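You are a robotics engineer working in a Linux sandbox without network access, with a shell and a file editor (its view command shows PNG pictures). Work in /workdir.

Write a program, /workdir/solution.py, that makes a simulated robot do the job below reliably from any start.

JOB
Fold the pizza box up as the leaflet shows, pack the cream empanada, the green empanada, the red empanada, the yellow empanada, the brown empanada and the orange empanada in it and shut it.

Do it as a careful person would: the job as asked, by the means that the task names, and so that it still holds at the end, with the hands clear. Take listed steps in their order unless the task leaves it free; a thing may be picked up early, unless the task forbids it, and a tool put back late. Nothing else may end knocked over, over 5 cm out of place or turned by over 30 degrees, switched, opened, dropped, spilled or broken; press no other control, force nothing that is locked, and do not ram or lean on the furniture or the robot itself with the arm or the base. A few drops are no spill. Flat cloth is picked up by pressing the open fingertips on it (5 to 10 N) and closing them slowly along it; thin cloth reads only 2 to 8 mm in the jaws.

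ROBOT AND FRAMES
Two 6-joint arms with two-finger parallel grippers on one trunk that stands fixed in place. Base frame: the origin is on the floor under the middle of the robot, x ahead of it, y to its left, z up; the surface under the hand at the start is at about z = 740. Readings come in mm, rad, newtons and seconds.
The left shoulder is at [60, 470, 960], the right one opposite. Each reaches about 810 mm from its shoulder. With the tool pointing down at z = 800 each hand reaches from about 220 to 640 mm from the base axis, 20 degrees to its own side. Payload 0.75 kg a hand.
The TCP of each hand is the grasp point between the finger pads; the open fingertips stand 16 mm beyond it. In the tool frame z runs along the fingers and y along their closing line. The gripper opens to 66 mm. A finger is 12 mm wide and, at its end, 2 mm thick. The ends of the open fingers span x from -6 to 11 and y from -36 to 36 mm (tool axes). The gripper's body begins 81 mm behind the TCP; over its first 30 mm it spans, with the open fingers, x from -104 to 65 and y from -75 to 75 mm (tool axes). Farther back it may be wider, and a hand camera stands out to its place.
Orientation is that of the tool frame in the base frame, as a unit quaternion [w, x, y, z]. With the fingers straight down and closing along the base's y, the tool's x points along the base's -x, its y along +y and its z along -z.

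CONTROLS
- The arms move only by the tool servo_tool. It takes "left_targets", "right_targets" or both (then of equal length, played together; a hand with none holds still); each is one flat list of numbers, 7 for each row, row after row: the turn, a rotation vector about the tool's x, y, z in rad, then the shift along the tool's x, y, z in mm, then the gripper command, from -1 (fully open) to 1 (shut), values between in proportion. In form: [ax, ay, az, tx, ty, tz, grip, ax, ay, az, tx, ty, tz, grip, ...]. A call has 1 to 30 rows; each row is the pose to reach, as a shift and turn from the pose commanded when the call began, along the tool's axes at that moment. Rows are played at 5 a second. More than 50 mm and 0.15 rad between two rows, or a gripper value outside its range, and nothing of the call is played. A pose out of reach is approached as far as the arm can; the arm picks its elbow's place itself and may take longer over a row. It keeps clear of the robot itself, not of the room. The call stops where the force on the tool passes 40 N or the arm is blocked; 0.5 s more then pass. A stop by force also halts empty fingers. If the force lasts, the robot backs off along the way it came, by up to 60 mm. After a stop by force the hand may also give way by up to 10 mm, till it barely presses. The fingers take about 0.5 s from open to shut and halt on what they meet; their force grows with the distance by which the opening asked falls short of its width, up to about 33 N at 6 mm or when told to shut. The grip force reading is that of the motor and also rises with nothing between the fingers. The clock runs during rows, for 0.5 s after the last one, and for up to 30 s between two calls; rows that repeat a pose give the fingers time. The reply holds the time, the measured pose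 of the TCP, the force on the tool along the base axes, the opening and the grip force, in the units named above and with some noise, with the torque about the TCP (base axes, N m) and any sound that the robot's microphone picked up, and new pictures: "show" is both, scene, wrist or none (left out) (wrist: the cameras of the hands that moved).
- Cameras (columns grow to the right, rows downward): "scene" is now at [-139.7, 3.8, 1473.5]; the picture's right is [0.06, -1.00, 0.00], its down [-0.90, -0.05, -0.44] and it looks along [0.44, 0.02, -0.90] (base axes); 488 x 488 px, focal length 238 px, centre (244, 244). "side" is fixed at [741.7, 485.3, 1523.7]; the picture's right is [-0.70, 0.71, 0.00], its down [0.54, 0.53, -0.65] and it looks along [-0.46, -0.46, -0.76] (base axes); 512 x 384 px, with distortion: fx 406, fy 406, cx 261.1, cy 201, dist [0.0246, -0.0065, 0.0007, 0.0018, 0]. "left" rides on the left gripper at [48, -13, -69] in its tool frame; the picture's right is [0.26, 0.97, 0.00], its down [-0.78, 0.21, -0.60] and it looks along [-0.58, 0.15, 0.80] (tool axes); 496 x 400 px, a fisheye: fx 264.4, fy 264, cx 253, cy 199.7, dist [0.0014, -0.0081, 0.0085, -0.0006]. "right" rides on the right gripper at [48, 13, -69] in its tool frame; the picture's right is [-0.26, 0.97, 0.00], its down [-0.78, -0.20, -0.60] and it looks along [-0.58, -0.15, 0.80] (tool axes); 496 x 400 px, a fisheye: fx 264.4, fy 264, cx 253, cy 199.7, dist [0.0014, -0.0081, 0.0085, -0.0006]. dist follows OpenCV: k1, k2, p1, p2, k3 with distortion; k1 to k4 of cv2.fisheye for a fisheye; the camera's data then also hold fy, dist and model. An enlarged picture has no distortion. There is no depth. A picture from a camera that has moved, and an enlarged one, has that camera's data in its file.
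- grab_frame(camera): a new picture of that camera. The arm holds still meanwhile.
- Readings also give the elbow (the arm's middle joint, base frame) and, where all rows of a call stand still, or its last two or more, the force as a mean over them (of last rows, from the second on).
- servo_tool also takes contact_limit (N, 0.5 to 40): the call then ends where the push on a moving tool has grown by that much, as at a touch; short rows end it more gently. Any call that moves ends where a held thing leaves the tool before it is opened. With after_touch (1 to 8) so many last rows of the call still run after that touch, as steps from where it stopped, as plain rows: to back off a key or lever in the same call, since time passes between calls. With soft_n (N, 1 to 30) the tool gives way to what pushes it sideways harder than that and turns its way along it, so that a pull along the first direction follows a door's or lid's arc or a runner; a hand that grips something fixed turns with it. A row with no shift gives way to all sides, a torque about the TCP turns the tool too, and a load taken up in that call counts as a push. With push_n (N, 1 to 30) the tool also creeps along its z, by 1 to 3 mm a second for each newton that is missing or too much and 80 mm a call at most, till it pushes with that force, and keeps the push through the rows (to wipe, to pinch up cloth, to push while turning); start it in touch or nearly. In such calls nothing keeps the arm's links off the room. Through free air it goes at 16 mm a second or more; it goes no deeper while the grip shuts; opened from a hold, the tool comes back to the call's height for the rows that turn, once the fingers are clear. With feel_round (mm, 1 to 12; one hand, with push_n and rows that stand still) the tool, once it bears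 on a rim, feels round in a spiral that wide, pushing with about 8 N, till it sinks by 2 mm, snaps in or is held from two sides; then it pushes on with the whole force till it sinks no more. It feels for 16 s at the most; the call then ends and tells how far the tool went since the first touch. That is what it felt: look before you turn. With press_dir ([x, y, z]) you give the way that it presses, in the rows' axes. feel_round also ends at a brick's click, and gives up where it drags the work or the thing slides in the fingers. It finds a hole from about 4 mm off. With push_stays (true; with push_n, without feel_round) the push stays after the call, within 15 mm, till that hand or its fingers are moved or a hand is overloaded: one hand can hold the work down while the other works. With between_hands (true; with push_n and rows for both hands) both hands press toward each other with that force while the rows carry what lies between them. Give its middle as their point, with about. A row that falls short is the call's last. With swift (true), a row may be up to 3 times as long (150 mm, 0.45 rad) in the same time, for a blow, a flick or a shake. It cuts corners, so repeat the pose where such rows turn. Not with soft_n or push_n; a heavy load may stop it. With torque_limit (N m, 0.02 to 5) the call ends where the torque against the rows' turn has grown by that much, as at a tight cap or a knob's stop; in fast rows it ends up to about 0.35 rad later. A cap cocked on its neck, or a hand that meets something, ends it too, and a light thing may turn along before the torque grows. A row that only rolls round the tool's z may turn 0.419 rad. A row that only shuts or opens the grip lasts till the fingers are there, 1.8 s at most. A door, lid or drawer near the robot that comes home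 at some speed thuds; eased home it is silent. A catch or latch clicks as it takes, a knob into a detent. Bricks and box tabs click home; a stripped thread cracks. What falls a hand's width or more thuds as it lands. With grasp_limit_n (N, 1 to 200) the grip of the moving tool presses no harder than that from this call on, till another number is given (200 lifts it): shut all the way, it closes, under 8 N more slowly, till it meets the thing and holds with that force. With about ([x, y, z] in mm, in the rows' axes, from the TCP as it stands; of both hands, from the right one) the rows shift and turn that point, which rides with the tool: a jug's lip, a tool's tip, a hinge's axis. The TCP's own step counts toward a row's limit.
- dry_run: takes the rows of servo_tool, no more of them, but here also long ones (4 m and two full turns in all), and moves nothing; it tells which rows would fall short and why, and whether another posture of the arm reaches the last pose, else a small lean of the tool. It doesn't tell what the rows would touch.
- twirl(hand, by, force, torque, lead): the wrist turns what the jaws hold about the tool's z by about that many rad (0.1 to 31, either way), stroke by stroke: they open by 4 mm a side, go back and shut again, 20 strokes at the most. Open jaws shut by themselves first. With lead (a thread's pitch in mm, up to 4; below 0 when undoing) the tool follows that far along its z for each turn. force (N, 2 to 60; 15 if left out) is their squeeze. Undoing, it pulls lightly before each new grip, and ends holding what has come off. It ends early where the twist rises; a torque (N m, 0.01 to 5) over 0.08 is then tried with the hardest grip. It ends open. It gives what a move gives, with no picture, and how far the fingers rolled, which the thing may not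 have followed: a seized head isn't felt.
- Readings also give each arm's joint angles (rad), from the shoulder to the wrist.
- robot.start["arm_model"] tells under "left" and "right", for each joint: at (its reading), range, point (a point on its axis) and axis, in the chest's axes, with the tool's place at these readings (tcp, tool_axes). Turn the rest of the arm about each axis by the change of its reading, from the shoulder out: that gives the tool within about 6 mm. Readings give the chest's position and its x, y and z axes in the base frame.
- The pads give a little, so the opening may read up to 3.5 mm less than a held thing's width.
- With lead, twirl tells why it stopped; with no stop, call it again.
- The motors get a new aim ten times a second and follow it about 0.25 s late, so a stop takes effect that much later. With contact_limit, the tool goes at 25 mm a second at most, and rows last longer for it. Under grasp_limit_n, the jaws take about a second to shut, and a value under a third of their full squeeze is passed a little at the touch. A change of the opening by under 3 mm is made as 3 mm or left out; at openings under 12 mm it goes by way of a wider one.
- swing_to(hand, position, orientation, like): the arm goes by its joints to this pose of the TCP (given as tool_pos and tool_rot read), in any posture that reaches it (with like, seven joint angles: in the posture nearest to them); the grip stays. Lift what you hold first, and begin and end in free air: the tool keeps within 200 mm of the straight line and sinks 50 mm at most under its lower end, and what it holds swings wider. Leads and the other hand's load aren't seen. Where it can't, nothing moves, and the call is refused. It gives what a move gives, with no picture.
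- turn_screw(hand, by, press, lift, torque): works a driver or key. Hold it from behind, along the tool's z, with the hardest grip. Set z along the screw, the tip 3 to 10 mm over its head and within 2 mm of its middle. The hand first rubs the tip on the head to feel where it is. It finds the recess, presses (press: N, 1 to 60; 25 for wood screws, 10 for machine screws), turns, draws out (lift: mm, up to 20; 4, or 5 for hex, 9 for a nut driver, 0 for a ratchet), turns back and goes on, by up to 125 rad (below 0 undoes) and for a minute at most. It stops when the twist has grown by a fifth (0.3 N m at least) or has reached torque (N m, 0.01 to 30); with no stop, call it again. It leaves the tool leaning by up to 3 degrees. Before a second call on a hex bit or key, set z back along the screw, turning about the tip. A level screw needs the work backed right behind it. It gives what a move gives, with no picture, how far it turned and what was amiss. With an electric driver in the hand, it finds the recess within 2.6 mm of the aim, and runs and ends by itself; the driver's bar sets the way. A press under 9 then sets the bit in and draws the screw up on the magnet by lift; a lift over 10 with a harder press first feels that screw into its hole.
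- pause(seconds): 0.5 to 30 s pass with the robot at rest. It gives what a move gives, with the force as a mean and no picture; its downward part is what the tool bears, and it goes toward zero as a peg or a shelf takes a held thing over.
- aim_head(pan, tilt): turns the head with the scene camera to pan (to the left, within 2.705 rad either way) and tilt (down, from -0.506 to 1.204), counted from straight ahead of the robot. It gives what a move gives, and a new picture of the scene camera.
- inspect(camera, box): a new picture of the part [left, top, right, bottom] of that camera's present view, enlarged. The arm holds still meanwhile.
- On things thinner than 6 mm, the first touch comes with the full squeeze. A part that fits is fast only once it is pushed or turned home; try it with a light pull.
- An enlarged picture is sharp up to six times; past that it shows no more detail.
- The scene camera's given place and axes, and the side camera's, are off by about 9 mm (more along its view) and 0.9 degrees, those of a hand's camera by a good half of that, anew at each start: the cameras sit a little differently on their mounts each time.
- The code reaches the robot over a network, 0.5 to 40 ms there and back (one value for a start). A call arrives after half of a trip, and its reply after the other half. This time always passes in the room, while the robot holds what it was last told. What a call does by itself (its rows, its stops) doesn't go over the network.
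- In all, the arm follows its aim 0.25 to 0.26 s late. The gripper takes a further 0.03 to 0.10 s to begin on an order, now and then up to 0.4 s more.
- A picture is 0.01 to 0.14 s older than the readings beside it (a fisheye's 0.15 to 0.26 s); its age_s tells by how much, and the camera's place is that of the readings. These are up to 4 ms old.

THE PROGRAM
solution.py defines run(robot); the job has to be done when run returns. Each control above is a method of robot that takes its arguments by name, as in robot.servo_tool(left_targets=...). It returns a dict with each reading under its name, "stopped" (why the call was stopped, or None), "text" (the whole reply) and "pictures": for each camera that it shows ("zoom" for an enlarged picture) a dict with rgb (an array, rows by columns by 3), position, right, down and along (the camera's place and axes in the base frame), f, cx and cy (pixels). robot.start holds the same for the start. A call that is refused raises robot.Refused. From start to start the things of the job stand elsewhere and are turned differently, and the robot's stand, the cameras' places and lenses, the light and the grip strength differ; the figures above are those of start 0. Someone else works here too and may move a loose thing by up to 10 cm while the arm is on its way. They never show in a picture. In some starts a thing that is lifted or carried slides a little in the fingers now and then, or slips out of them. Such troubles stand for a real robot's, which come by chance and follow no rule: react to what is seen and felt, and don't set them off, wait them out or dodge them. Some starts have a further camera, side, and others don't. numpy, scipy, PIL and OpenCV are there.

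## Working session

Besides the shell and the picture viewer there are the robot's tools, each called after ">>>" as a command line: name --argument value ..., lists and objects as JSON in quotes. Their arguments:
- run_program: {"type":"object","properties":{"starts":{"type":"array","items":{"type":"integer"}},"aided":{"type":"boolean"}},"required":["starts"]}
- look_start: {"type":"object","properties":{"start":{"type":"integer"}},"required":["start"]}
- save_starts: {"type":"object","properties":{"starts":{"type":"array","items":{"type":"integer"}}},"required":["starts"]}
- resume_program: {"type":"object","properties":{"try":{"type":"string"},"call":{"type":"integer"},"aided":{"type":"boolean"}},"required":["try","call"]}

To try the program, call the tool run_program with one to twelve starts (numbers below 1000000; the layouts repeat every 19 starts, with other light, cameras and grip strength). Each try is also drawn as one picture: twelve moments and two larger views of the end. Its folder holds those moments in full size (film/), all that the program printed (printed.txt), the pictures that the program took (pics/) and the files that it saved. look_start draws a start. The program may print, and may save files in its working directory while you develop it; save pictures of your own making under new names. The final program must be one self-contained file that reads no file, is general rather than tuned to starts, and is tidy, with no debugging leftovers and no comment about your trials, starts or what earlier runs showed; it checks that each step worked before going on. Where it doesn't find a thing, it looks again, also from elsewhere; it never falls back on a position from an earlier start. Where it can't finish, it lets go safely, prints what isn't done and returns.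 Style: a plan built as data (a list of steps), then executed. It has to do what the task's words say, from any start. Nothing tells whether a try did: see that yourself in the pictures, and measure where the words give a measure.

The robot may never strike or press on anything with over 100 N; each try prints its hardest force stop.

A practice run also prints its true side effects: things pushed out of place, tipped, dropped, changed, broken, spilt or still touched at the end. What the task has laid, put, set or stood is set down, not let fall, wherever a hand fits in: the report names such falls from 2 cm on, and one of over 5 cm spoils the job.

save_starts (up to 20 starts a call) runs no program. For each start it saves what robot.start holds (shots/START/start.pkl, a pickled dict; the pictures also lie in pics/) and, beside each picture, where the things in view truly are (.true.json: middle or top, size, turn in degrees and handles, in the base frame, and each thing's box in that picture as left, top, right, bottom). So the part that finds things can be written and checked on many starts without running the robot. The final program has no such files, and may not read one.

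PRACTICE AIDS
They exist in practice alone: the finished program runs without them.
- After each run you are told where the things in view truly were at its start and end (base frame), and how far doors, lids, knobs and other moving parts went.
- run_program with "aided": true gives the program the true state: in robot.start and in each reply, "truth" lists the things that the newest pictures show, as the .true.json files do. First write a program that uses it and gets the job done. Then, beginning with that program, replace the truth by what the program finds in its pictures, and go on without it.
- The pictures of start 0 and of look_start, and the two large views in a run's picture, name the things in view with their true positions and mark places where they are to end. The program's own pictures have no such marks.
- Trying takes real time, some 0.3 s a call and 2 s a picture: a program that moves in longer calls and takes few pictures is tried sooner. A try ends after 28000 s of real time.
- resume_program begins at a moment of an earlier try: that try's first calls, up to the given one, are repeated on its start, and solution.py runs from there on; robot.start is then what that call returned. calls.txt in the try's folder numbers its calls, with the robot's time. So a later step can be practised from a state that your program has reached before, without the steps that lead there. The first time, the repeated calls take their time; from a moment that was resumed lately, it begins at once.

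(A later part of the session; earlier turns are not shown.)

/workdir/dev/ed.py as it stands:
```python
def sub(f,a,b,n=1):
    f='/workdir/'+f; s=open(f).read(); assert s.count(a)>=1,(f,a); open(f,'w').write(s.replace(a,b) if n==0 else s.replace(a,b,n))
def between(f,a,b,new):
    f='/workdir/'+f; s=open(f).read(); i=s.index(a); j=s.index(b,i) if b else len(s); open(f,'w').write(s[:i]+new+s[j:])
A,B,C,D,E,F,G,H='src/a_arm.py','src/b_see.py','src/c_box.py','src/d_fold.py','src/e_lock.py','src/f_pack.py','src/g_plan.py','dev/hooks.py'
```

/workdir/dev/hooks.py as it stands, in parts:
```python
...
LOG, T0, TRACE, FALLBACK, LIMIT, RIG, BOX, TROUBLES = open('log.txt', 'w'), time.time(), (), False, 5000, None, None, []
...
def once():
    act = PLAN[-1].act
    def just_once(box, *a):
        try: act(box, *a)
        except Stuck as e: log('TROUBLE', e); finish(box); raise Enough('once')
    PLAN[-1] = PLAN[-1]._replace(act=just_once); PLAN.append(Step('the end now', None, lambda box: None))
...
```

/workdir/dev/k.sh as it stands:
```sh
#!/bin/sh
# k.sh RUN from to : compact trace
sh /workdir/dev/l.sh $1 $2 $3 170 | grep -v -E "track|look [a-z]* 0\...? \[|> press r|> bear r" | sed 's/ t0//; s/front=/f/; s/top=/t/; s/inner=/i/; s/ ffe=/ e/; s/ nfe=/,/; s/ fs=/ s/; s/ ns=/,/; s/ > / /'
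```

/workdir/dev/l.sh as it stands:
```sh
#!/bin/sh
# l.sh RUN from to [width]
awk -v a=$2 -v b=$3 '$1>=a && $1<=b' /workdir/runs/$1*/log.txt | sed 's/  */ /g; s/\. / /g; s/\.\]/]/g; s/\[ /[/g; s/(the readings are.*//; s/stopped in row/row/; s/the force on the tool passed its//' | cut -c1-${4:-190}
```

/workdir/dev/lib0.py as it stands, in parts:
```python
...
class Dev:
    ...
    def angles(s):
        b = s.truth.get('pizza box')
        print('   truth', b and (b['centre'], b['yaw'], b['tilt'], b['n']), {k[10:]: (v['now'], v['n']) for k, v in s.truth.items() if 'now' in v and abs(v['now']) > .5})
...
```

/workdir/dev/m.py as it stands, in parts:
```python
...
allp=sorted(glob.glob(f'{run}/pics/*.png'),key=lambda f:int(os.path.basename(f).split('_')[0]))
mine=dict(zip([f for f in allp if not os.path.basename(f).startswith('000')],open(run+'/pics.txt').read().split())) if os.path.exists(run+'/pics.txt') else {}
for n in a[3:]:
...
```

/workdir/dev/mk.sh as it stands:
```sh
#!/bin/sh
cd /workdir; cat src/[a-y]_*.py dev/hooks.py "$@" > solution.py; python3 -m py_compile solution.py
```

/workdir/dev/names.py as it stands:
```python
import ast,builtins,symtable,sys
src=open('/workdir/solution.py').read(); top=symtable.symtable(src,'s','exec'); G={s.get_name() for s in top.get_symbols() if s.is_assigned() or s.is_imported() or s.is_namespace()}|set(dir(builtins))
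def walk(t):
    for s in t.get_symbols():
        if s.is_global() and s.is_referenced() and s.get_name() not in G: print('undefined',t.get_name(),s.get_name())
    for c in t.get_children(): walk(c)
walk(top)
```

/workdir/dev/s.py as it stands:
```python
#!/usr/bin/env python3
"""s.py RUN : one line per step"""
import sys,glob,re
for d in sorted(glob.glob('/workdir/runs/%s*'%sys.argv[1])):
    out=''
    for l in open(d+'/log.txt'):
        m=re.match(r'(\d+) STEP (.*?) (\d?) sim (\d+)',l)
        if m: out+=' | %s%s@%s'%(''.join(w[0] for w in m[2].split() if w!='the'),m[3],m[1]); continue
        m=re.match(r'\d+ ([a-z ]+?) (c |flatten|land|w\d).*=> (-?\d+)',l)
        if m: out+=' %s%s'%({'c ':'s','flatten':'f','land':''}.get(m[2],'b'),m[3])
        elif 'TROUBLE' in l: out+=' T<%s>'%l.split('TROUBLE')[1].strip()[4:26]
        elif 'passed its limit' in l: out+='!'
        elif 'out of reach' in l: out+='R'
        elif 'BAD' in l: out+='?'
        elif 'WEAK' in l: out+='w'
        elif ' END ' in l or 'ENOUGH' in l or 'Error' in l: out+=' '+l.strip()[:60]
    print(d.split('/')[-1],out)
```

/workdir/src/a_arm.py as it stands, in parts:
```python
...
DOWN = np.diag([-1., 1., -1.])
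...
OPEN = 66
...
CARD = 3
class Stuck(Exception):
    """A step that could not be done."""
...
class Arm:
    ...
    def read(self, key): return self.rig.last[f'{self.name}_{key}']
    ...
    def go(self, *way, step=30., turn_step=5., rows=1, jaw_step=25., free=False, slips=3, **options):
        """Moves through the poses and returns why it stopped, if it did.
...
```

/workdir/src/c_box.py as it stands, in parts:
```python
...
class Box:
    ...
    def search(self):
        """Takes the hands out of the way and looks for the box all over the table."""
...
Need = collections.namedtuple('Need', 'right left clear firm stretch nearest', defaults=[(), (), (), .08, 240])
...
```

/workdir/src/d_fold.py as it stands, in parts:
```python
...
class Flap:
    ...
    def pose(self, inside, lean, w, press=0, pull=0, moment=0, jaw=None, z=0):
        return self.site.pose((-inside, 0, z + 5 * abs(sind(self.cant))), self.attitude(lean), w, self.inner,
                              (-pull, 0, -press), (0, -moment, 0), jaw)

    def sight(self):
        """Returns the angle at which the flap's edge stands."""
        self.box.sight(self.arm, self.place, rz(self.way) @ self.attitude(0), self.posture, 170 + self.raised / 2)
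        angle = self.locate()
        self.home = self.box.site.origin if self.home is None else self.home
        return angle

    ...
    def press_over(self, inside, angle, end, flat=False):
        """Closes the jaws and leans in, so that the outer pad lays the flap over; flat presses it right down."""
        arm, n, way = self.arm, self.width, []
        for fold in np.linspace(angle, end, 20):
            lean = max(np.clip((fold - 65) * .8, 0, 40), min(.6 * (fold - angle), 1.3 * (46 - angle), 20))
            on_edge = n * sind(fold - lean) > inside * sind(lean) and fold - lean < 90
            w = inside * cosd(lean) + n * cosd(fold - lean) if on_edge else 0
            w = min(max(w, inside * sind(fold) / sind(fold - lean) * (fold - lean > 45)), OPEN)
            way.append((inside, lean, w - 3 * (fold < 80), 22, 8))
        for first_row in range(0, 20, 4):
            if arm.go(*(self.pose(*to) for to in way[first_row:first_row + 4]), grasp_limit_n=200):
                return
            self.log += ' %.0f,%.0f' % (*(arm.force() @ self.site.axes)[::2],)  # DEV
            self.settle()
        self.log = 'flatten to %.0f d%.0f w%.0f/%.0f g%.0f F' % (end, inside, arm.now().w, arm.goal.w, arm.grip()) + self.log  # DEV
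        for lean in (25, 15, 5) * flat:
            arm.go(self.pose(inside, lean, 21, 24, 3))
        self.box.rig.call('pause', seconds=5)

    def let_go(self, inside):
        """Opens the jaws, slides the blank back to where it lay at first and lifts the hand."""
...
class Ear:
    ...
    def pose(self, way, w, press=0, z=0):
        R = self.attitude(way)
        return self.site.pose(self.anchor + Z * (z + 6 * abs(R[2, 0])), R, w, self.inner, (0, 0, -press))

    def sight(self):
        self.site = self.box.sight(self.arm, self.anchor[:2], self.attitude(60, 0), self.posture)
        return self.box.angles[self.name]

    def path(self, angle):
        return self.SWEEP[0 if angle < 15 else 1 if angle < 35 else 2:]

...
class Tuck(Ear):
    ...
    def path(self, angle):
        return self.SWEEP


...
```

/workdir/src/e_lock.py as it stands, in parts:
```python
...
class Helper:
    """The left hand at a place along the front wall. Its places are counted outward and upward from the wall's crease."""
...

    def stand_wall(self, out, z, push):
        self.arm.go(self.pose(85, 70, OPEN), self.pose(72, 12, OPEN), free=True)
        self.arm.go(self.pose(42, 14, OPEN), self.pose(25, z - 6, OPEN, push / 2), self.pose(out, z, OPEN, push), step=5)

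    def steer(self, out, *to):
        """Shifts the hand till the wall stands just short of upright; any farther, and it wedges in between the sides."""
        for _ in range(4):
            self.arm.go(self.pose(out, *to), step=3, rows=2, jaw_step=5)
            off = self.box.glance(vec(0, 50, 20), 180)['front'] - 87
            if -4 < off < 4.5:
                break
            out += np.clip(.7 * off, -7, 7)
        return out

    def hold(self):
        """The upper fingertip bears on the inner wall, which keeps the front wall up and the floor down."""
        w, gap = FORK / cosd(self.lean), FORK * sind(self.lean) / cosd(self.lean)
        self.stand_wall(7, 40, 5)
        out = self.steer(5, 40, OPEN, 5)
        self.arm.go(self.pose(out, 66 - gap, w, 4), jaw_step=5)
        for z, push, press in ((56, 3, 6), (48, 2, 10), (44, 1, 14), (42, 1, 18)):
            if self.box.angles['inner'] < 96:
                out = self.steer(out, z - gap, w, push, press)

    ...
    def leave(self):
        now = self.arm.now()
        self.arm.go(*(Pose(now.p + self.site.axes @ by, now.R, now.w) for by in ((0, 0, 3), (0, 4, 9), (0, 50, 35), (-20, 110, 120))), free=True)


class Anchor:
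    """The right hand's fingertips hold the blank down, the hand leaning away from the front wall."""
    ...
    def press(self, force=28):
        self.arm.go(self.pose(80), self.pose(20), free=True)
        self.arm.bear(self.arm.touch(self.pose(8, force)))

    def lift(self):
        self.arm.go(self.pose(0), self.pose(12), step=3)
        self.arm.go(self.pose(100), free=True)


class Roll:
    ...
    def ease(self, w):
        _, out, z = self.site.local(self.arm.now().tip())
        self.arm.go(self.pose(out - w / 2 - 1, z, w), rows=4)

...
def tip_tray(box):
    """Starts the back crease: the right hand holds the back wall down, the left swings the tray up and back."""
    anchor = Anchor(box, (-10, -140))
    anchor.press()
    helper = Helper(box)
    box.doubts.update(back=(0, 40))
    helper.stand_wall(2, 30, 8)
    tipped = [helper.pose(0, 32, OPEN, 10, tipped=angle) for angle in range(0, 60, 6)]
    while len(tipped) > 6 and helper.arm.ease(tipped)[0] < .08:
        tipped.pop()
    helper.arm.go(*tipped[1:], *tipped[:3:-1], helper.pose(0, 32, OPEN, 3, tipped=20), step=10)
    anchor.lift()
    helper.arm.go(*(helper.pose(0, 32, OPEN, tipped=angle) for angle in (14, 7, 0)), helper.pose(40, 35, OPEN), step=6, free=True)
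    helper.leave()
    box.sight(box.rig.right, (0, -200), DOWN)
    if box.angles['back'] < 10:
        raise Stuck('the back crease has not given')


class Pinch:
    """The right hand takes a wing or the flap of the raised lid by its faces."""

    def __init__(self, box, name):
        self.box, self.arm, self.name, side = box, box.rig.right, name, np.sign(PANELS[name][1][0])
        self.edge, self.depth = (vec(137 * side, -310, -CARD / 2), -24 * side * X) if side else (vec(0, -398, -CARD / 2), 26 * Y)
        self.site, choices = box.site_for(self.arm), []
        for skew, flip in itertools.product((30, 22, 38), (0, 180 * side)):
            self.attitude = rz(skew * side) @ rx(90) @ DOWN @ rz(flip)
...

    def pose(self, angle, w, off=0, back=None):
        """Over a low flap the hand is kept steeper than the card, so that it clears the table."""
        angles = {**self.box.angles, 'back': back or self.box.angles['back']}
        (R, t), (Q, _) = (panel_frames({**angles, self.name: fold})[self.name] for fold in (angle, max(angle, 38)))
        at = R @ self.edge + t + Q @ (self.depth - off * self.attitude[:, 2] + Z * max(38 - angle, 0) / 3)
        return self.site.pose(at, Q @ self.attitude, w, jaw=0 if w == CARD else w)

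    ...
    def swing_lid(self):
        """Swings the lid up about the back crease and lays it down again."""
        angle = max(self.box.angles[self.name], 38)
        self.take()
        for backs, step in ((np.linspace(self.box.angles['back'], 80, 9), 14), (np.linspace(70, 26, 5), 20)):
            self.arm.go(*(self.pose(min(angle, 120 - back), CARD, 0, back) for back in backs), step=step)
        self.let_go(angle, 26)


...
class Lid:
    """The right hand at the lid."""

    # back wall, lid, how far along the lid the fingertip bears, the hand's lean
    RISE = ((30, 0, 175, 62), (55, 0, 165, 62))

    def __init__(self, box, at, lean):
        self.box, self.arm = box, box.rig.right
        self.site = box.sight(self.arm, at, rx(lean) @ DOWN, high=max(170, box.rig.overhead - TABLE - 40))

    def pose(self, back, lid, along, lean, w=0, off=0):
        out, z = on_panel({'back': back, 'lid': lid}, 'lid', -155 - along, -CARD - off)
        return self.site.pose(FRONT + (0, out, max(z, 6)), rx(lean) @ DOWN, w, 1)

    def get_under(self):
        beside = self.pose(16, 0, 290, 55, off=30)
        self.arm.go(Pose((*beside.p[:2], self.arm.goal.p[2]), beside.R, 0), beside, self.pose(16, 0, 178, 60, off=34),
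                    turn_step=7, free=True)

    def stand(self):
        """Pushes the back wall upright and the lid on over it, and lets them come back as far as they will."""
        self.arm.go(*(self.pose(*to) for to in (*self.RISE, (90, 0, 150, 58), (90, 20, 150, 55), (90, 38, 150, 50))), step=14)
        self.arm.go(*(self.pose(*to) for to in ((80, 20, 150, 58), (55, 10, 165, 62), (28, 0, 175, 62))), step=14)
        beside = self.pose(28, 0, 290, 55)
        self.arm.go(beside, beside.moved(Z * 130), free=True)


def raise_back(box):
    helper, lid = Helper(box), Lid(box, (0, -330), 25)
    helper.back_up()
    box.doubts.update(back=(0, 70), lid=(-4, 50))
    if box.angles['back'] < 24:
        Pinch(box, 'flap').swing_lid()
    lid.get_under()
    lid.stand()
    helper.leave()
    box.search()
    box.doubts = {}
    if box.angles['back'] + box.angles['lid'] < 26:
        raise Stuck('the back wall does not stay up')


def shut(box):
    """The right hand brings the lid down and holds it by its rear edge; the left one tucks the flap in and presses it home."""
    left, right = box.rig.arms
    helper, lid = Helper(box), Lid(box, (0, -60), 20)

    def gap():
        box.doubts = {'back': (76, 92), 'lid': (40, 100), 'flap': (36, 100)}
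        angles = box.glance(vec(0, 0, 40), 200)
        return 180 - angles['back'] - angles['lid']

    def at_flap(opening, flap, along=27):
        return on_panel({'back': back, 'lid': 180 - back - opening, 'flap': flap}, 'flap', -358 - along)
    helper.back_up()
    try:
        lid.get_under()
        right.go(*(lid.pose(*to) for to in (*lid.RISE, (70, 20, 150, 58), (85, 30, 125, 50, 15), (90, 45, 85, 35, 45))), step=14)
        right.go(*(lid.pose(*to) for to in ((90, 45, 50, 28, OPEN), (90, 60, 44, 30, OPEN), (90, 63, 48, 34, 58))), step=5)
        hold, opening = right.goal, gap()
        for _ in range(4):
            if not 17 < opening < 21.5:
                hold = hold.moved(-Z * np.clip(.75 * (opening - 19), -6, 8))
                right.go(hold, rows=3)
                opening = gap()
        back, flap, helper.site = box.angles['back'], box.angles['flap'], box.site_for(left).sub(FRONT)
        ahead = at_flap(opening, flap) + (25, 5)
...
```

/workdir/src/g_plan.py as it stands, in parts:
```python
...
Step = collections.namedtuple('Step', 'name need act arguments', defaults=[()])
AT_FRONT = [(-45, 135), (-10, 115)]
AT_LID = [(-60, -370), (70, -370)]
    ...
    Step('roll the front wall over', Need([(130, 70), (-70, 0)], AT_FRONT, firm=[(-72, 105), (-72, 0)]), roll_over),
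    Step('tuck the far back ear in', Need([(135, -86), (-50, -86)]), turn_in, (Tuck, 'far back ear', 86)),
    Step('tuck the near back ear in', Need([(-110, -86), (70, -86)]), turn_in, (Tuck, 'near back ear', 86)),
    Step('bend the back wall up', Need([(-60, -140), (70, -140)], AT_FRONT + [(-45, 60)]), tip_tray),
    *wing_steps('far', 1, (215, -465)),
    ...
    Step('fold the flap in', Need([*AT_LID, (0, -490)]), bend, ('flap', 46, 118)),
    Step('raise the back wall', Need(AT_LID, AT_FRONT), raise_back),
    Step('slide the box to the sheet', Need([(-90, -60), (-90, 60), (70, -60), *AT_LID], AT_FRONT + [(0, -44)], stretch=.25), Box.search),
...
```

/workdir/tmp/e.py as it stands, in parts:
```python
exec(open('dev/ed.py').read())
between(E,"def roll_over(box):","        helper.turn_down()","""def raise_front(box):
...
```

```bash
cd /workdir; python3 dev/s.py 129; sh dev/k.sh 129 0 1900 | cut -c1-170 | grep -v measure | head -70
```

```text
129_start24  | tfbei@829 91 | tnbei@848 97 | bbwu@868 T<back crease has not gi> | bbwu1@912ww T<box is not where it wa> | bbwu2@942ww T<box is not where it wa> | bbwu3@973ww T<box is not where it wa> 1012 END sim 1288 real 343 [338 -211 -3 t0] fs=89' ns=89 fro
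829 STEP tuck the far back ear in sim 1080 real 1 [342 -201 -3] s89,89 f89 t89 i90 e90,90 fbe=70 nbe=73
829 arranged [336.2 -202.3 -2.5] strain 0.0 crowd 0.0
848 far back ear land 23-11 30-11 12+10 15+5 21-10 => 91
848 STEP tuck the near back ear in sim 1108 real 48 [346 -201 -3] s89,89 f89 t89 i90 e90,90 fbe=89 nbe=73
848 arranged [339.8 -201.7 -2.2] strain 0.0 crowd 0.0
868 near back ear land 22-12 19-12 22-11 7+11 15+12 => 97
868 STEP bend the back wall up sim 1139 real 98 [332 -203 -4] s89,89 f89 t88 i91 e90,90 fbe=89 nbe=96
868 arranged [326.3 -203.4 -2.6] strain 2.2 crowd 0.0
895 stand_wall l [-8 67 19] w66 g0 F[-2 3 2] [335 -200 -4] t88 
897 stand_wall l [-18 -2 32] w66 g0 F[-6 18 6] [336 -202 -4] t88 
900 tip_tray l [-15 -27 103] w66 g0 F[0 2 2] [337 -210 -5 t22] t88 back=22 
902 lift r [-11 -244 14] w6 g0 F[2 1 -2] [336 -208 -4] t88 back=12 
904 lift r [-8 -242 100] w6 g0 F[-0 -1 -2] [336 -208 -4] t88 back=12 
906 tip_tray l [-11 42 31] w66 g0 F[3 -5 -3] [336 -208 -4] t88 back=12 
908 leave l [-33 152 151] w66 g0 F[2 -4 -2] [336 -208 -4] t88' back=12 
912 TROUBLE the back crease has not given
912 STEP bend the back wall up 1 sim 1191 real 187 [336 -208 -4] s89,89 f89 t88 i91 back=12 e90,90 fbe=88 nbe=94
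917 arranged [331.1 -209 -3.1] strain 2.4 crowd 0.0
940 look left 0.25 WEAK [16.3 4.1 -0.7] [-1.2 -0.4 1 ]
940 TROUBLE the box is not where it was
942 withdraw r [-7 -273 78] w16 g0 F[-1 1 -3] [337 -208 -4] t88 back=12 
942 STEP bend the back wall up 2 sim 1221 real 236 [337 -208 -4] s89,89 f89 t88 i91 back=12 e90,90 fbe=88 nbe=94
948 arranged [332.1 -208.4 -2.8] strain 1.2 crowd 0.0
971 look left 0.23 WEAK [16.3 4.1 -0.7] [-1.2 -0.4 1 ]
971 TROUBLE the box is not where it was
973 withdraw r [-9 -272 81] w17 g0 F[0 2 -2] [337 -211 -4] t88 back=12 
973 STEP bend the back wall up 3 sim 1251 real 286 [337 -211 -4] s89,89 f89 t88 i91 back=12 e90,90 fbe=88 nbe=94
979 arranged [331.7 -211.5 -2.8] strain 2.9 crowd 0.0
1004 look left 0.24 WEAK [16.3 4.1 -0.7] [-1.2 -0.4 1 ]
1004 TROUBLE the box is not where it was
1006 withdraw r [-8 -269 81] w17 g0 F[-0 1 -2] [338 -211 -3] t88 back=12 
1006 Stopped, because the box is not where it was Not done: bend the back wall up; bend the far wing up; fold the far wing in; bend the near wing up; fold the near wing i
1012 END sim 1288 real 343 [338 -211 -3] s89',89 f89' t88' i91' back=12 e90',90' fbe=88 nbe=94
```

```bash
cd /workdir && grep -E "^(89[0-9]|91[0-9]|93[0-9]|940) .*(measure|look|track)" runs/129*/log.txt; python3 - <<'EOF'
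import re
s=open('/workdir/dev/m.py').read()
s=s.replace("""mine=dict(zip([f for f in allp if not os.path.basename(f).startswith('000')],open(run+'/pics.txt').read().split()))""","""mine=dict(reversed(list(zip(allp[::-1],open(run+'/pics.txt').read().split()[::-1]))))""")
open('/workdir/dev/m.py','w').write(s)
EOF
python3 dev/m.py 129 2 480 910-912 938-940
```

```text
891    track 0.65  [ 329. -201.] -3 err [-5.9 -1.5] 1.2
893    look left 0.60  [16.3  4.1 -0.7] [-1.2 -0.4  1. ]
910    track 0.74  [ 331. -209.] -3 err [-5.2 -1.2] 0.9
912    look right 0.55  [ 2.1  1.7 -1.4] [-0.1 -0.7  0. ]
912    measure back 10/12
917    track 0.68  [ 331. -209.] -3 err [-4.9 -1. ] 0.9
938    track 0.37 WEAK [ 331. -209.] -3 err [-5.9 -0.1] 0.9
940    look left 0.25 WEAK [16.3  4.1 -0.7] [-1.2 -0.4  1. ]
/workdir/runs/129_start24 4
```

View /workdir/tmp/m.png

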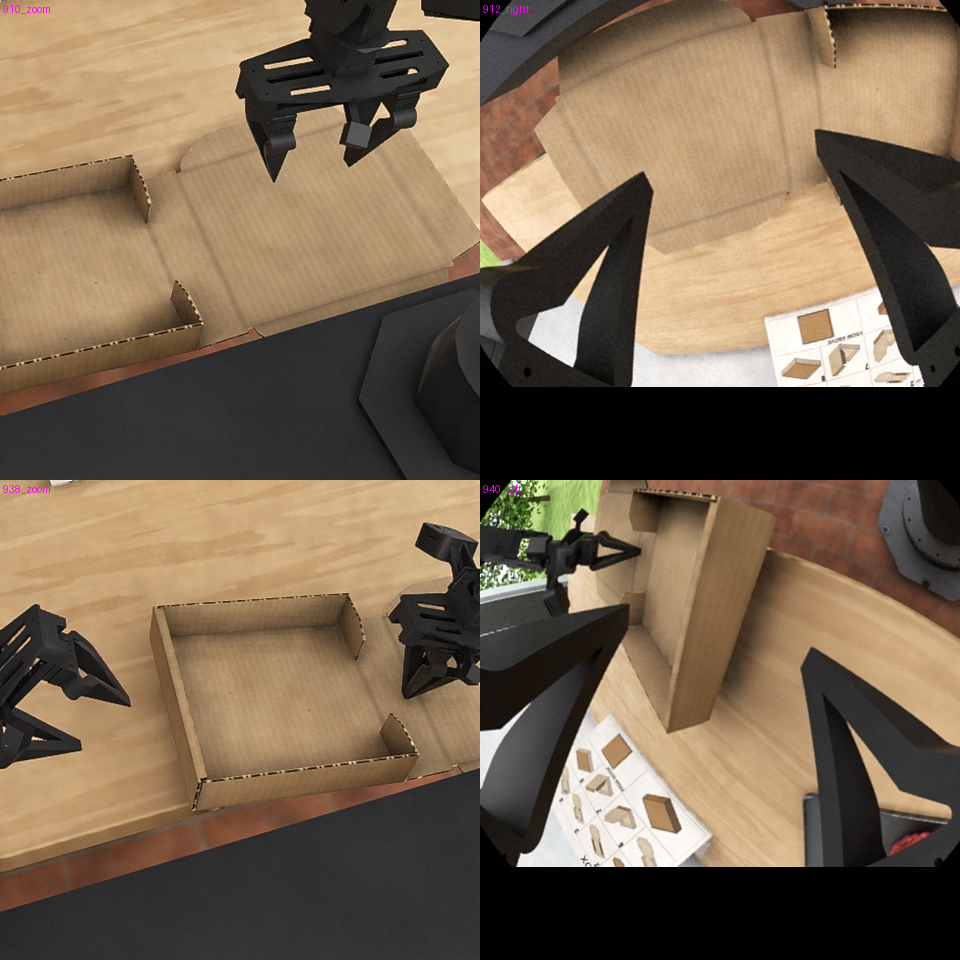

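```bash
cd /workdir && cat > /tmp/p.py <<'EOF'
exec(open('dev/ed.py').read())
between(E,"    anchor = Anchor(box, (-10, -140))","class Pinch:","""    anchor, helper, start = Anchor(box, (-10, -140)), Helper(box), max(box.angles['back'], 0)
    anchor.press()
    box.doubts.update(back=(0, 40))
    helper.arm.go(helper.pose(60, 70, 40, tipped=start), helper.pose(25, 30, 40, tipped=start), free=True)
    helper.arm.go(helper.pose(2, 30, 40, 8, tipped=start), step=5)
    tipped = [helper.pose(0, 30, 40, 9, tipped=angle) for angle in np.arange(start, 67 + start, 6)]
    while len(tipped) > 6 and helper.arm.ease(tipped)[0] < .08:
        tipped.pop()
    helper.arm.go(*tipped[1:], *tipped[-1:] * 8, *tipped[:4:-1], helper.pose(0, 30, 40, 3, tipped=24), step=10)
    anchor.lift()
    helper.arm.go(*(helper.pose(0, 30, 40, tipped=angle) for angle in (16, 8, 0)), helper.pose(40, 35, 40), step=6, free=True)
    helper.leave()
    box.sight(box.rig.right, (0, -200), DOWN)
    if box.angles['back'] < 8:
        raise Stuck('the back crease has not given')


""")
between(E,"    def stand_wall(self, out, z, push):","    def steer(","")
sub(E,"        self.stand_wall(7, 40, 5)\n","""        self.arm.go(self.pose(85, 70, OPEN), self.pose(72, 12, OPEN), free=True)
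        self.arm.go(self.pose(42, 14, OPEN), self.pose(25, 34, OPEN, 2.5), self.pose(7, 40, OPEN, 5), step=5)
""")
sub(G,"AT_FRONT + [(-45, 60)]), tip_tray","AT_FRONT + [(-10, 10)]), tip_tray")
sub(G,"(Tuck, 'far back ear', 86)","(Tuck, 'far back ear', 84)")
sub(G,"(Tuck, 'near back ear', 86)","(Tuck, 'near back ear', 84)")
EOF
python3 /tmp/p.py && cat > dev/x1.py <<'EOF'
RESUME=('129_start24',868); FALLBACK=True; TRACE=('back wall','shut')
def setup(robot): between('bend the back','raise the back'); once()
EOF
sh dev/mk.sh dev/x1.py; python3 dev/names.py
```

```text
(no output)
```

>>> resume_program --try "129_start24" --call 868 --aided true

```text
start 24: the program ran to its end; ended at 1289 s after 108 calls; force stops 0; side effects: pz box lid is still touched; pz box left dust is still touched; picture: runs/130_start24/film.png
truly, at the start (base frame, mm): pizza box middle [477.0, -319.0, 741.0], turned 142.0 degrees; empanada middle [405.0, 211.0, 754.0], turned -143.0 degrees; pizza box inside top [476.0, -320.0, 743.0], turned 142.0 degrees; empanada middle [487.0, 265.0, 754.0], turned -153.0 degrees; empanada middle [447.0, 145.0, 754.0], turned -150.0 degrees; empanada middle [530.0, 199.0, 754.0], turned -140.0 degrees; empanada middle [490.0, 80.0, 754.0], turned -142.0 degrees; empanada middle [572.0, 134.0, 754.0], turned -151.0 degrees; baking sheet middle [488.0, 174.0, 744.0], turned -147.0 degrees; pizza box right side middle [378.0, -241.0, 741.0], turned to 0.0 degrees (shut 90.0, open 0.0); pizza box right front ear middle [459.0, -137.0, 741.0], turned to 0.0 degrees (shut 90.0, open 0.0); pizza box right back ear middle [298.0, -344.0, 741.0], turned to 0.0 degrees (shut 90.0, open 0.0); pizza box front wall middle [557.0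, -215.0, 741.0], turned to -0.0 degrees (shut 90.0, open 0.0); pizza box wall top middle [574.0, -194.0, 741.0], turned to 0.0 degrees (shut 90.0, open 0.0); pizza box inner wall middle [591.0, -172.0, 741.0], turned to 0.0 degrees (shut 90.0, open 0.0); pizza box back wall middle [397.0, -422.0, 741.0], turned to -0.0 degrees (shut 90.0, open 0.0)
truly, at the end (base frame, mm): pizza box middle [321.0, -80.0, 770.0], turned -173.0 degrees; empanada middle [405.0, 211.0, 754.0], turned -143.0 degrees; pizza box inside top [322.0, -82.0, 771.0], turned -173.0 degrees; empanada middle [487.0, 265.0, 754.0], turned -153.0 degrees; empanada middle [447.0, 145.0, 754.0], turned -150.0 degrees; empanada middle [530.0, 199.0, 754.0], turned -140.0 degrees; empanada middle [490.0, 80.0, 754.0], turned -142.0 degrees; empanada middle [572.0, 134.0, 754.0], turned -151.0 degrees; pizza box left lid wing middle [433.0, -324.0, 748.0], turned to 159.2 degrees (shut 90.0, open 0.0); pizza box lid middle [353.0, -331.0, 741.0], turned to 0.0 degrees (shut 90.0, open 0.0); pizza box lid flap middle [369.0, -451.0, 742.0], turned to 0.7 degrees (shut 90.0, open 0.0); pizza box back wall middle [338.0, -206.0, 742.0], turned to 15.3 degrees (shut 90.0, open 0.0); pizza box left back ear middle [409.0, -177.0, 765.0], turned to 87.9 degrees (shut 90.0, open 0.0); pizza box right lid wing middle [239.0, -349.0, 742.0], turned to 0.0 degrees (shut 90.0, open 0.0); pizza box wall top middle [310.0, 6.0, 843.0], turned to 88.0 degrees (shut 90.0, open 0.0); pizza box front wall middle [309.0, 16.0, 821.0], turned to 89.4 degrees (shut 90.0, open 0.0)
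truly, parts that move: pizza box right side turns from 90 (shut) to 0 (open) degrees: 0 at the start, 0 to 89.2 on the way, 89.1 at the end; pizza box right front ear turns from 90 (shut) to 0 (open) degrees: 0 at the start, 0 to 90.8 on the way, 89.6 at the end; pizza box right back ear turns from 90 (shut) to 0 (open) degrees: 0 at the start, 0 to 172 on the way, 94.1 at the end; pizza box front wall turns from 90 (shut) to 0 (open) degrees: -0 at the start, -0 to 90.5 on the way, 89.4 at the end; pizza box wall top turns from 90 (shut) to 0 (open) degrees: 0 at the start, 0 to 89.1 on the way, 88 at the end; pizza box inner wall turns from 90 (shut) to 0 (open) degrees: 0 at the start, 0 to 91.2 on the way, 91.2 at the end; pizza box back wall turns from 90 (shut) to 0 (open) degrees: -0 at the start, -0 to 57.8 on the way, 15.3 at the end; pizza box left side turns from 90 (shut) to 0 (open) degrees: 89.2 at the start, 89.1 to 89.7 on the way, 89.7 at the end
CRASH ~~
TypeError: can't multiply sequence by non-int of type 'numpy.bool'
0 troubles
```

```bash
cd /workdir; python3 dev/s.py 130; sh dev/k.sh 130 0 1900 | cut -c1-170 | grep -v measure | sed -E "s/ s89'?,89'?//; s/ f89'? t8.'? i9.'?//; s/ e90'?,90'?//" | head -70
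```

```text
130_start24  | bbwu@868 | bfwu@922 b47 | ffwi@937 TypeError: can't multiply sequence by non-int of type 'numpy
868 STEP bend the back wall up sim 1139 real 83 [332 -203 -4] fbe=89 nbe=96
880 arranged [327.7 -63.8 -3 ] strain 0.0 crowd 0.0
904 tip_tray l [-11 20 34] w39 g0 F[-2 3 2] [336 -65 -4] t88 
906 tip_tray l [-15 -1 32] w40 g2 F[-4 13 7] [337 -66 -4] t88 
910 tip_tray l [-14 -32 113] w39 g0 F[-1 1 1] [336 -75 -4 t24] t88 back=24 
912 lift r [-10 -242 18] w6 g0 F[1 2 -4] [336 -75 -4 t22] t88 back=22 
914 lift r [-6 -241 107] w6 g0 F[0 -0 -2] [336 -75 -4 t21] t88 back=22 
916 tip_tray l [-13 41 35] w39 g0 F[2 -3 -2] [338 -71 -4] t88 back=19 
918 leave l [-33 150 154] w39 g0 F[3 -2 -2] [338 -71 -4] t88' back=19 
922 STEP bend the far wing up sim 1208 real 194 [338 -71 -4] back=19 fbe=88 nbe=94
922 arranged [329.7 -71.9 -3.1] strain 0.0 crowd 0.0
937 far wing w5.2 g15 to 112 w2.2 g23 F[3 1 -1] => 47 [357 -59 -8 t2] fw=48 back=18 lid=-2 fbe=88' nbe=94'
937 STEP fold the far wing in sim 1233 real 231 [357 -59 -8 t2] fw=48 back=16 lid=-2 fbe=88 nbe=94
961 arranged [315.5 -76.7 8.2] strain 0.0 crowd 0.0
976 Traceback (most recent call last):
```

```bash
cd /workdir && sed -i 's/for lean in (25, 15, 5) \* flat:/for lean in (25, 15, 5) if flat else ():/' src/d_fold.py && cat > dev/x1.py <<'EOF'
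RESUME=('130_start24',961); FALLBACK=True; TRACE=('back wall','shut')
def setup(robot): between('fold the far wing','raise the back'); once()
EOF
sh dev/mk.sh dev/x1.py; python3 dev/names.py
```

```text
(no output)
```

>>> resume_program --try "130_start24" --call 961 --aided true

```text
start 24: the program ran to its end; ended at 1543 s after 175 calls; force stops 0; side effects: none; picture: runs/131_start24/film.png
truly, at the start (base frame, mm): pizza box middle [477.0, -319.0, 741.0], turned 142.0 degrees; empanada middle [405.0, 211.0, 754.0], turned -143.0 degrees; pizza box inside top [476.0, -320.0, 743.0], turned 142.0 degrees; empanada middle [487.0, 265.0, 754.0], turned -153.0 degrees; empanada middle [447.0, 145.0, 754.0], turned -150.0 degrees; empanada middle [530.0, 199.0, 754.0], turned -140.0 degrees; empanada middle [490.0, 80.0, 754.0], turned -142.0 degrees; empanada middle [572.0, 134.0, 754.0], turned -151.0 degrees; baking sheet middle [488.0, 174.0, 744.0], turned -147.0 degrees; pizza box right side middle [378.0, -241.0, 741.0], turned to 0.0 degrees (shut 90.0, open 0.0); pizza box right front ear middle [459.0, -137.0, 741.0], turned to 0.0 degrees (shut 90.0, open 0.0); pizza box right back ear middle [298.0, -344.0, 741.0], turned to 0.0 degrees (shut 90.0, open 0.0); pizza box front wall middle [557.0, -215.0, 741.0], turned to -0.0 degrees (shut 90.0, open 0.0); pizza box wall top middle [574.0, -194.0, 741.0], turned to 0.0 degrees (shut 90.0, open 0.0); pizza box inner wall middle [591.0, -172.0, 741.0], turned to 0.0 degrees (shut 90.0, open 0.0); pizza box back wall middle [397.0, -422.0, 741.0], turned to -0.0 degrees (shut 90.0, open 0.0)
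truly, at the end (base frame, mm): pizza box middle [313.0, -83.0, 741.0], turned -172.0 degrees; empanada middle [405.0, 211.0, 754.0], turned -143.0 degrees; pizza box inside top [313.0, -85.0, 743.0], turned -172.0 degrees; empanada middle [487.0, 265.0, 754.0], turned -153.0 degrees; empanada middle [447.0, 145.0, 754.0], turned -150.0 degrees; empanada middle [530.0, 199.0, 754.0], turned -140.0 degrees; empanada middle [490.0, 80.0, 754.0], turned -142.0 degrees; empanada middle [572.0, 134.0, 754.0], turned -151.0 degrees; pizza box lid flap middle [360.0, -405.0, 887.0], turned to 52.8 degrees (shut 90.0, open 0.0); pizza box right lid wing middle [251.0, -323.0, 835.0], turned to 93.1 degrees (shut 90.0, open 0.0); pizza box lid middle [347.0, -316.0, 817.0], turned to -0.9 degrees (shut 90.0, open 0.0); baking sheet middle [488.0, 174.0, 744.0], turned -147.0 degrees; pizza box left lid wing middle [441.0, -296.0, 835.0], turned to 93.0 degrees (shut 90.0, open 0.0); right succulent trough middle [635.0, 585.0, 798.0], turned -90.0 degrees
truly, parts that move: pizza box right side turns from 90 (shut) to 0 (open) degrees: 0 at the start, 0 to 89.1 on the way, 89.1 at the end; pizza box right front ear turns from 90 (shut) to 0 (open) degrees: 0 at the start, 0 to 90.7 on the way, 89.6 at the end; pizza box right back ear turns from 90 (shut) to 0 (open) degrees: 0 at the start, 0 to 115.2 on the way, 95.3 at the end; pizza box front wall turns from 90 (shut) to 0 (open) degrees: -0 at the start, -0 to 90.6 on the way, 89.4 at the end; pizza box wall top turns from 90 (shut) to 0 (open) degrees: 0 at the start, 0 to 88.3 on the way, 87.9 at the end; pizza box inner wall turns from 90 (shut) to 0 (open) degrees: 0 at the start, 0 to 91.3 on the way, 91.3 at the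 end; pizza box back wall turns from 90 (shut) to 0 (open) degrees: -0 at the start, -0 to 91.5 on the way, 30.9 at the end; pizza box left back ear turns from 90 (shut) to 0 (open) degrees: 89 at the start, 87.9 to 115.1 on the way, 89.1 at the end
0 troubles
```

```bash
cd /workdir; python3 dev/s.py 131; sh dev/k.sh 131 0 1900 | cut -c1-170 | grep -v measure | sed -E "s/ s89'?,89'?//; s/ f89'? t8.'? i9.'?//; s/ e90'?,90'?//" | head -70
```

```text
131_start24  | ffwi@961 f92 | bnwu@983 b53 | fnwi@1021 f93 | ffi@1056 b54 | rbw@1071 | en@1135 1136 END sim 1542 real 556 [313 -83 8 t0] fs=91' ns=89' fw=9
961 STEP fold the far wing in sim 1266 real 155 [323 -76 7] s90,89 fw=48 back=18 lid=-2 fbe=88 nbe=94
961 arranged [315.5 -76.7 8.2] strain 0.0 crowd 0.0
983 far wing flatten to 158 d29 w11/12 g0 F 12,15 9,18 10,21 10,22 10,20 => 92 [319 -77 7] s90',89' fw=93 back=15 lid=-2 f
983 STEP bend the near wing up sim 1305 real 214 [319 -77 7] s90,89 fw=93 back=15 lid=-2 fbe=88 nbe=94
1006 arranged [328.8 -37.4 23 ] strain 0.0 crowd 0.0
1021 near wing w6.5 g12 to 112 w2.2 g23 F[-3 0 2] => 53 [314 -36 26] s90',89' fw=93' nw=52 back=15 lid=-3 fbe=88' nbe=94'
1021 STEP fold the near wing in sim 1366 real 291 [314 -36 26] s90,89 fw=93 nw=52 back=16 lid=-3 fbe=88 nbe=94
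1034 arranged [325.5 -37.9 26.3] strain 0.0 crowd 0.0
1056 near wing flatten to 162 d33 w10/12 g20 F 11,18 14,25 14,24 15,23 17,25 => 93 [330 -36 25] s90',89' fw=93' nw=93 back=15 lid=-2 e
1056 STEP fold the flap in sim 1416 real 362 [330 -36 25] s90,89 fw=93 nw=93 back=14 lid=-2 fbe=88 nbe=94
1056 arranged [322.1 -36.9 26.3] strain 0.0 crowd 0.0
1071 flap w3.4 g10 to 118 w3.2 g9 F[-3 -2 2] => 54 [334 -36 26] s90',89' fw=93 nw=93 flap=56 back=15 fbe=88' nbe=94'
1071 STEP raise the back wall sim 1444 real 403 [334 -36 26] s90,89 fw=93 nw=93 flap=56 back=15 fbe=88 nbe=94
1095 arranged [306.2 -87.8 8.5] strain 0.0 crowd 0.0
1107 back_up l [-10 3 32] w0 g18 F[-1 2 2] q-0.5 [314 -87 8] t88 back=15' lid=-2' flap=55 fw=93' nw=93 
1109 take r [-1 -469 124] w38 g0 F[1 1 1] [314 -87 8] t88 back=15 lid=-2 flap=55 fw=93' nw=93' 
1111 take r [1 -449 71] w38 g0 F[1 -0 2] [314 -87 8] t88 back=15 lid=-2 flap=55 fw=93 nw=93' 
1113 take r [-2 -462 62] w2 g23 F[1 -1 0] [313 -88 8] t88 back=15 lid=-3 flap=54 fw=93 nw=93 
1115 swing_lid r [-1 -249 256] w2 g23 F[-3 -5 -1] [316 -86 7 t1] t88 back=74 lid=10 flap=38 fw=93 nw=93' 
1117 swing_lid r [-0 -440 123] w2 g23 F[-0 0 2] [312 -89 8] t88 back=27 flap=53 fw=93 nw=93 
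1119 let_go r [-1 -442 195] w26 g0 F[1 -0 -2] [312 -87 8] t88 back=22 flap=53 fw=93' nw=93' 
1121 get_under r [-0 -438 27] w0 g18 F[1 -0 1] [312 -87 8] t88 back=22 flap=53 fw=93 nw=93 
1124 stand r [27 -137 182] w0 g18 F[-2 -18 18] [328 -69 16 t45] t88 back=92 flap=53' fw=93' nw=93' 
1126 stand r [1 -411 103] w0 g18 F[-2 2 2] [313 -83 8] t88 back=31 flap=53 fw=93 nw=93 
1128 stand r [3 -513 287] w0 g18 F[0 -0 -2] [313 -83 8] t88 back=92' flap=53 fw=93' nw=93' 
1130 leave l [-32 111 144] w0 g18 F[1 -2 -1] q-0.4 [313 -83 8] t88 back=92' flap=53 fw=93' nw=93' 
1135 STEP the end now sim 1542 real 555 [313 -83 8] s91,89 fw=93 nw=93 flap=53 back=31 fbe=89 nbe=95
1136 END sim 1542 real 556 [313 -83 8] s91',89' fw=93 nw=93 flap=53 back=31 fbe=89' nbe=95'
```

```bash
cd /workdir && cat > /tmp/p.py <<'EOF'
exec(open('dev/ed.py').read())
between(E,"    def stand(self):","def shut(box):","""
def raise_back(box):
    pinch = Pinch(box, 'flap')
    pinch.sight()
    box.doubts.update(back=(0, 60), lid=(-4, 30))
    pinch.swing_lid()
    box.search()
    box.doubts = {}
    if box.angles['back'] + box.angles['lid'] < 19:
        raise Stuck('the back wall does not stay up')


""")
sub(E,"""        for backs, step in ((np.linspace(self.box.angles['back'], 80, 9), 14), (np.linspace(70, 26, 5), 20)):
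            self.arm.go(*(self.pose(min(angle, 120 - back), CARD, 0, back) for back in backs), step=step)
        self.let_go(angle, 26)
""","""        backs = (*np.linspace(self.box.angles['back'], 92, 10), *[92] * 8, *np.linspace(80, 30, 5))
        self.arm.go(*(self.pose(min(angle, 124 - back), CARD, 0, back, max(back - 50, 0) / 8) for back in backs), step=14)
        self.let_go(angle, 30)
""")
sub(E,"def pose(self, angle, w, off=0, back=None):","def pose(self, angle, w, off=0, back=None, press=0):")
sub(E,"return self.site.pose(at, Q @ self.attitude, w, jaw=","return self.site.pose(at, Q @ self.attitude, w, force=-press * Z, jaw=")
sub(E,"""    # back wall, lid, how far along the lid the fingertip bears, the hand's lean
    RISE = ((30, 0, 175, 62), (55, 0, 165, 62))
""","""    # back wall, lid, how far along the lid the fingertip bears, the hand's lean, the opening
    RISE = ((30, 0, 175, 62), (55, 0, 165, 62), (78, 10, 145, 58), (88, 26, 118, 50, 15), (90, 45, 85, 35, 45))
    LOWER = ((90, 45, 50, 28, OPEN), (90, 60, 44, 30, OPEN), (90, 63, 48, 34, 58))
""")
sub(E,"(*lid.RISE, (70, 20, 150, 58), (85, 30, 125, 50, 15), (90, 45, 85, 35, 45))","lid.RISE")
sub(E,"((90, 45, 50, 28, OPEN), (90, 60, 44, 30, OPEN), (90, 63, 48, 34, 58))), step=5","lid.LOWER), step=5")
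sub(G,"Step('raise the back wall', Need(AT_LID, AT_FRONT), raise_back)","Step('raise the back wall', Need([*AT_LID, (0, -490), (0, 0)]), raise_back)")
EOF
python3 /tmp/p.py && cat > dev/x1.py <<'EOF'
RESUME=('131_start24',1071); FALLBACK=True; TRACE=('back wall','shut')
def setup(robot): between('raise the back','shut'); once()
EOF
sh dev/mk.sh dev/x1.py; python3 dev/names.py
```

```text
(no output)
```

>>> resume_program --try "131_start24" --call 1071 --aided true

```text
start 24: the program ran to its end; ended at 1678 s after 180 calls; force stops 0; side effects: none; picture: runs/132_start24/film.png
truly, at the start (base frame, mm): pizza box middle [477.0, -319.0, 741.0], turned 142.0 degrees; empanada middle [405.0, 211.0, 754.0], turned -143.0 degrees; pizza box inside top [476.0, -320.0, 743.0], turned 142.0 degrees; empanada middle [487.0, 265.0, 754.0], turned -153.0 degrees; empanada middle [447.0, 145.0, 754.0], turned -150.0 degrees; empanada middle [530.0, 199.0, 754.0], turned -140.0 degrees; empanada middle [490.0, 80.0, 754.0], turned -142.0 degrees; empanada middle [572.0, 134.0, 754.0], turned -151.0 degrees; baking sheet middle [488.0, 174.0, 744.0], turned -147.0 degrees; pizza box right side middle [378.0, -241.0, 741.0], turned to 0.0 degrees (shut 90.0, open 0.0); pizza box right front ear middle [459.0, -137.0, 741.0], turned to 0.0 degrees (shut 90.0, open 0.0); pizza box right back ear middle [298.0, -344.0, 741.0], turned to 0.0 degrees (shut 90.0, open 0.0); pizza box front wall middle [557.0, -215.0, 741.0], turned to -0.0 degrees (shut 90.0, open 0.0); pizza box wall top middle [574.0, -194.0, 741.0], turned to 0.0 degrees (shut 90.0, open 0.0); pizza box inner wall middle [591.0, -172.0, 741.0], turned to 0.0 degrees (shut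 90.0, open 0.0); pizza box back wall middle [397.0, -422.0, 741.0], turned to -0.0 degrees (shut 90.0, open 0.0)
truly, at the end (base frame, mm): pizza box middle [346.0, -66.0, 741.0], turned -174.0 degrees; empanada middle [403.0, -106.0, 753.0], turned -84.0 degrees; pizza box inside top [346.0, -68.0, 743.0], turned -174.0 degrees; empanada middle [300.0, -124.0, 753.0], turned 94.0 degrees; empanada middle [352.0, -112.0, 753.0], turned -84.0 degrees; empanada middle [392.0, -25.0, 753.0], turned 96.0 degrees; empanada middle [490.0, 80.0, 754.0], turned -142.0 degrees; empanada middle [572.0, 134.0, 754.0], turned -151.0 degrees; pizza box lid flap middle [383.0, -410.0, 852.0], turned to 53.0 degrees (shut 90.0, open 0.0); pizza box right lid wing middle [276.0, -317.0, 815.0], turned to 93.2 degrees (shut 90.0, open 0.0); baking sheet middle [488.0, 174.0, 744.0], turned -147.0 degrees; pizza box lid middle [372.0, -310.0, 797.0], turned to -1.6 degrees (shut 90.0, open 0.0); pizza box left lid wing middle [467.0, -296.0, 815.0], turned to 93.0 degrees (shut 90.0, open 0.0); right succulent trough middle [635.0, 585.0, 798.0], turned -90.0 degrees; pizza box wall top middle [335.0, 37.0, 790.0], turned to 87.9 degrees (shut 90.0, open 0.0); pizza box front wall middle [334.0, 40.0, 766.0], turned to 89.4 degrees (shut 90.0, open 0.0)
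truly, parts that move: pizza box right side turns from 90 (shut) to 0 (open) degrees: 0 at the start, 0 to 89.1 on the way, 89.1 at the end; pizza box right front ear turns from 90 (shut) to 0 (open) degrees: 0 at the start, 0 to 89.6 on the way, 89.6 at the end; pizza box right back ear turns from 90 (shut) to 0 (open) degrees: 0 at the start, 0 to 94.1 on the way, 94.1 at the end; pizza box front wall turns from 90 (shut) to 0 (open) degrees: -0 at the start, -0 to 89.4 on the way, 89.4 at the end; pizza box wall top turns from 90 (shut) to 0 (open) degrees: 0 at the start, 0 to 88 on the way, 87.9 at the end; pizza box inner wall turns from 90 (shut) to 0 (open) degrees: 0 at the start, 0 to 91.2 on the way, 91.2 at the end; pizza box back wall turns from 90 (shut) to 0 (open) degrees: -0 at the start, -0 to 30.7 on the way, 22.7 at the end; pizza box left side turns from 90 (shut) to 0 (open) degrees: 89.7 at the start, 89.7 to 91.6 on the way, 91.6 at the end
Stopped, because it found no way there; nothing moved. Not done: pack the brown empanada; 
4 troubles
```

```bash
cd /workdir; python3 dev/s.py 132; sh dev/k.sh 132 0 1900 | cut -c1-170 | grep -v -E "measure| find | grasp | set | near " | sed -E "s/ s[89].'?,89'?//; s/ f89'? t8.'? i9.'?//; s/ e90'?,90'?//; s/ t88//; s/ fbe.*//" | head -70
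```

```text
132_start24  | rbw@1071? | sbts@1091 | pce@1133 | pge@1160 | pre@1185 | pye@1210 | pbe@1235 T<ound no way there; not> | pbe1@1238 T<ound no way there; not> | pbe2@1242 T<ound no way there; not> | pbe3@1246 T<ound no way there; not> 1251 END sim 1670 real 571 [346 -66 6 t0] fs=92' ns=89' fw=9
1071 STEP raise the back wall sim 1444 real 218 [334 -36 26] fw=93 nw=93 flap=56 back=15
1071 arranged [325.8 -36.9 26.5] strain 0.0 crowd 0.0
1077 take r [-1 -468 126] w37 g0 F[0 0 1] [334 -36 26] back=15 flap=56 fw=93 nw=93 
1079 take r [2 -448 71] w37 g0 F[-0 -1 1] [334 -36 26] back=15 flap=56 fw=93 nw=93 
1081 take r [-1 -463 61] w2 g23 F[1 -1 1] [334 -37 26] back=15 lid=-2 flap=54 fw=93 nw=93 
1084 swing_lid r [-2 -430 135] w2 g23 F[0 1 2] [329 -37 26] back=31 flap=53 fw=93 nw=93 
1086 let_go r [-1 -427 208] w26 g0 F[-0 1 -2] [328 -36 26] back=24 flap=53 fw=93 nw=93 
1091 STEP slide the box to the sheet sim 1476 real 276 [328 -36 26] fw=93 nw=93 flap=53 back=24
1129 arranged [336.1 -66.5 7.5] strain 0.0 crowd 0.0
1133 STEP pack the cream empanada sim 1533 real 357 [344 -66 6] fw=93 nw=93 flap=53 back=23
1160 STEP pack the green empanada sim 1566 real 406 [346 -66 6] fw=93 nw=93 flap=53 back=23
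1185 STEP pack the red empanada sim 1602 real 456 [346 -66 6] fw=93 nw=93 flap=53 back=23
1210 STEP pack the yellow empanada sim 1635 real 501 [346 -66 6] fw=93 nw=93 flap=53 back=23
1235 STEP pack the brown empanada sim 1670 real 551 [346 -66 6] fw=93 nw=93 flap=53 back=23
1238 ! refused swing_to it found no way there; nothing moved
1238 TROUBLE it found no way there; nothing moved
1238 STEP pack the brown empanada 1 sim 1670 real 555 [346 -66 6] fw=93 nw=93 flap=53 back=23
1242 ! refused swing_to it found no way there; nothing moved
1242 TROUBLE it found no way there; nothing moved
1242 STEP pack the brown empanada 2 sim 1670 real 560 [346 -66 6] fw=93 nw=93 flap=53 back=23
1246 ! refused swing_to it found no way there; nothing moved
1246 TROUBLE it found no way there; nothing moved
1246 STEP pack the brown empanada 3 sim 1670 real 566 [346 -66 6] fw=93 nw=93 flap=53 back=23
1250 ! refused swing_to it found no way there; nothing moved
1250 TROUBLE it found no way there; nothing moved
1250 Stopped, because it found no way there; nothing moved Not done: pack the brown empanada; pack the orange empanada; shut the lid; the end now.
1251 END sim 1670 real 571 [346 -66 6] fw=93 nw=93 flap=53 back=23
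```

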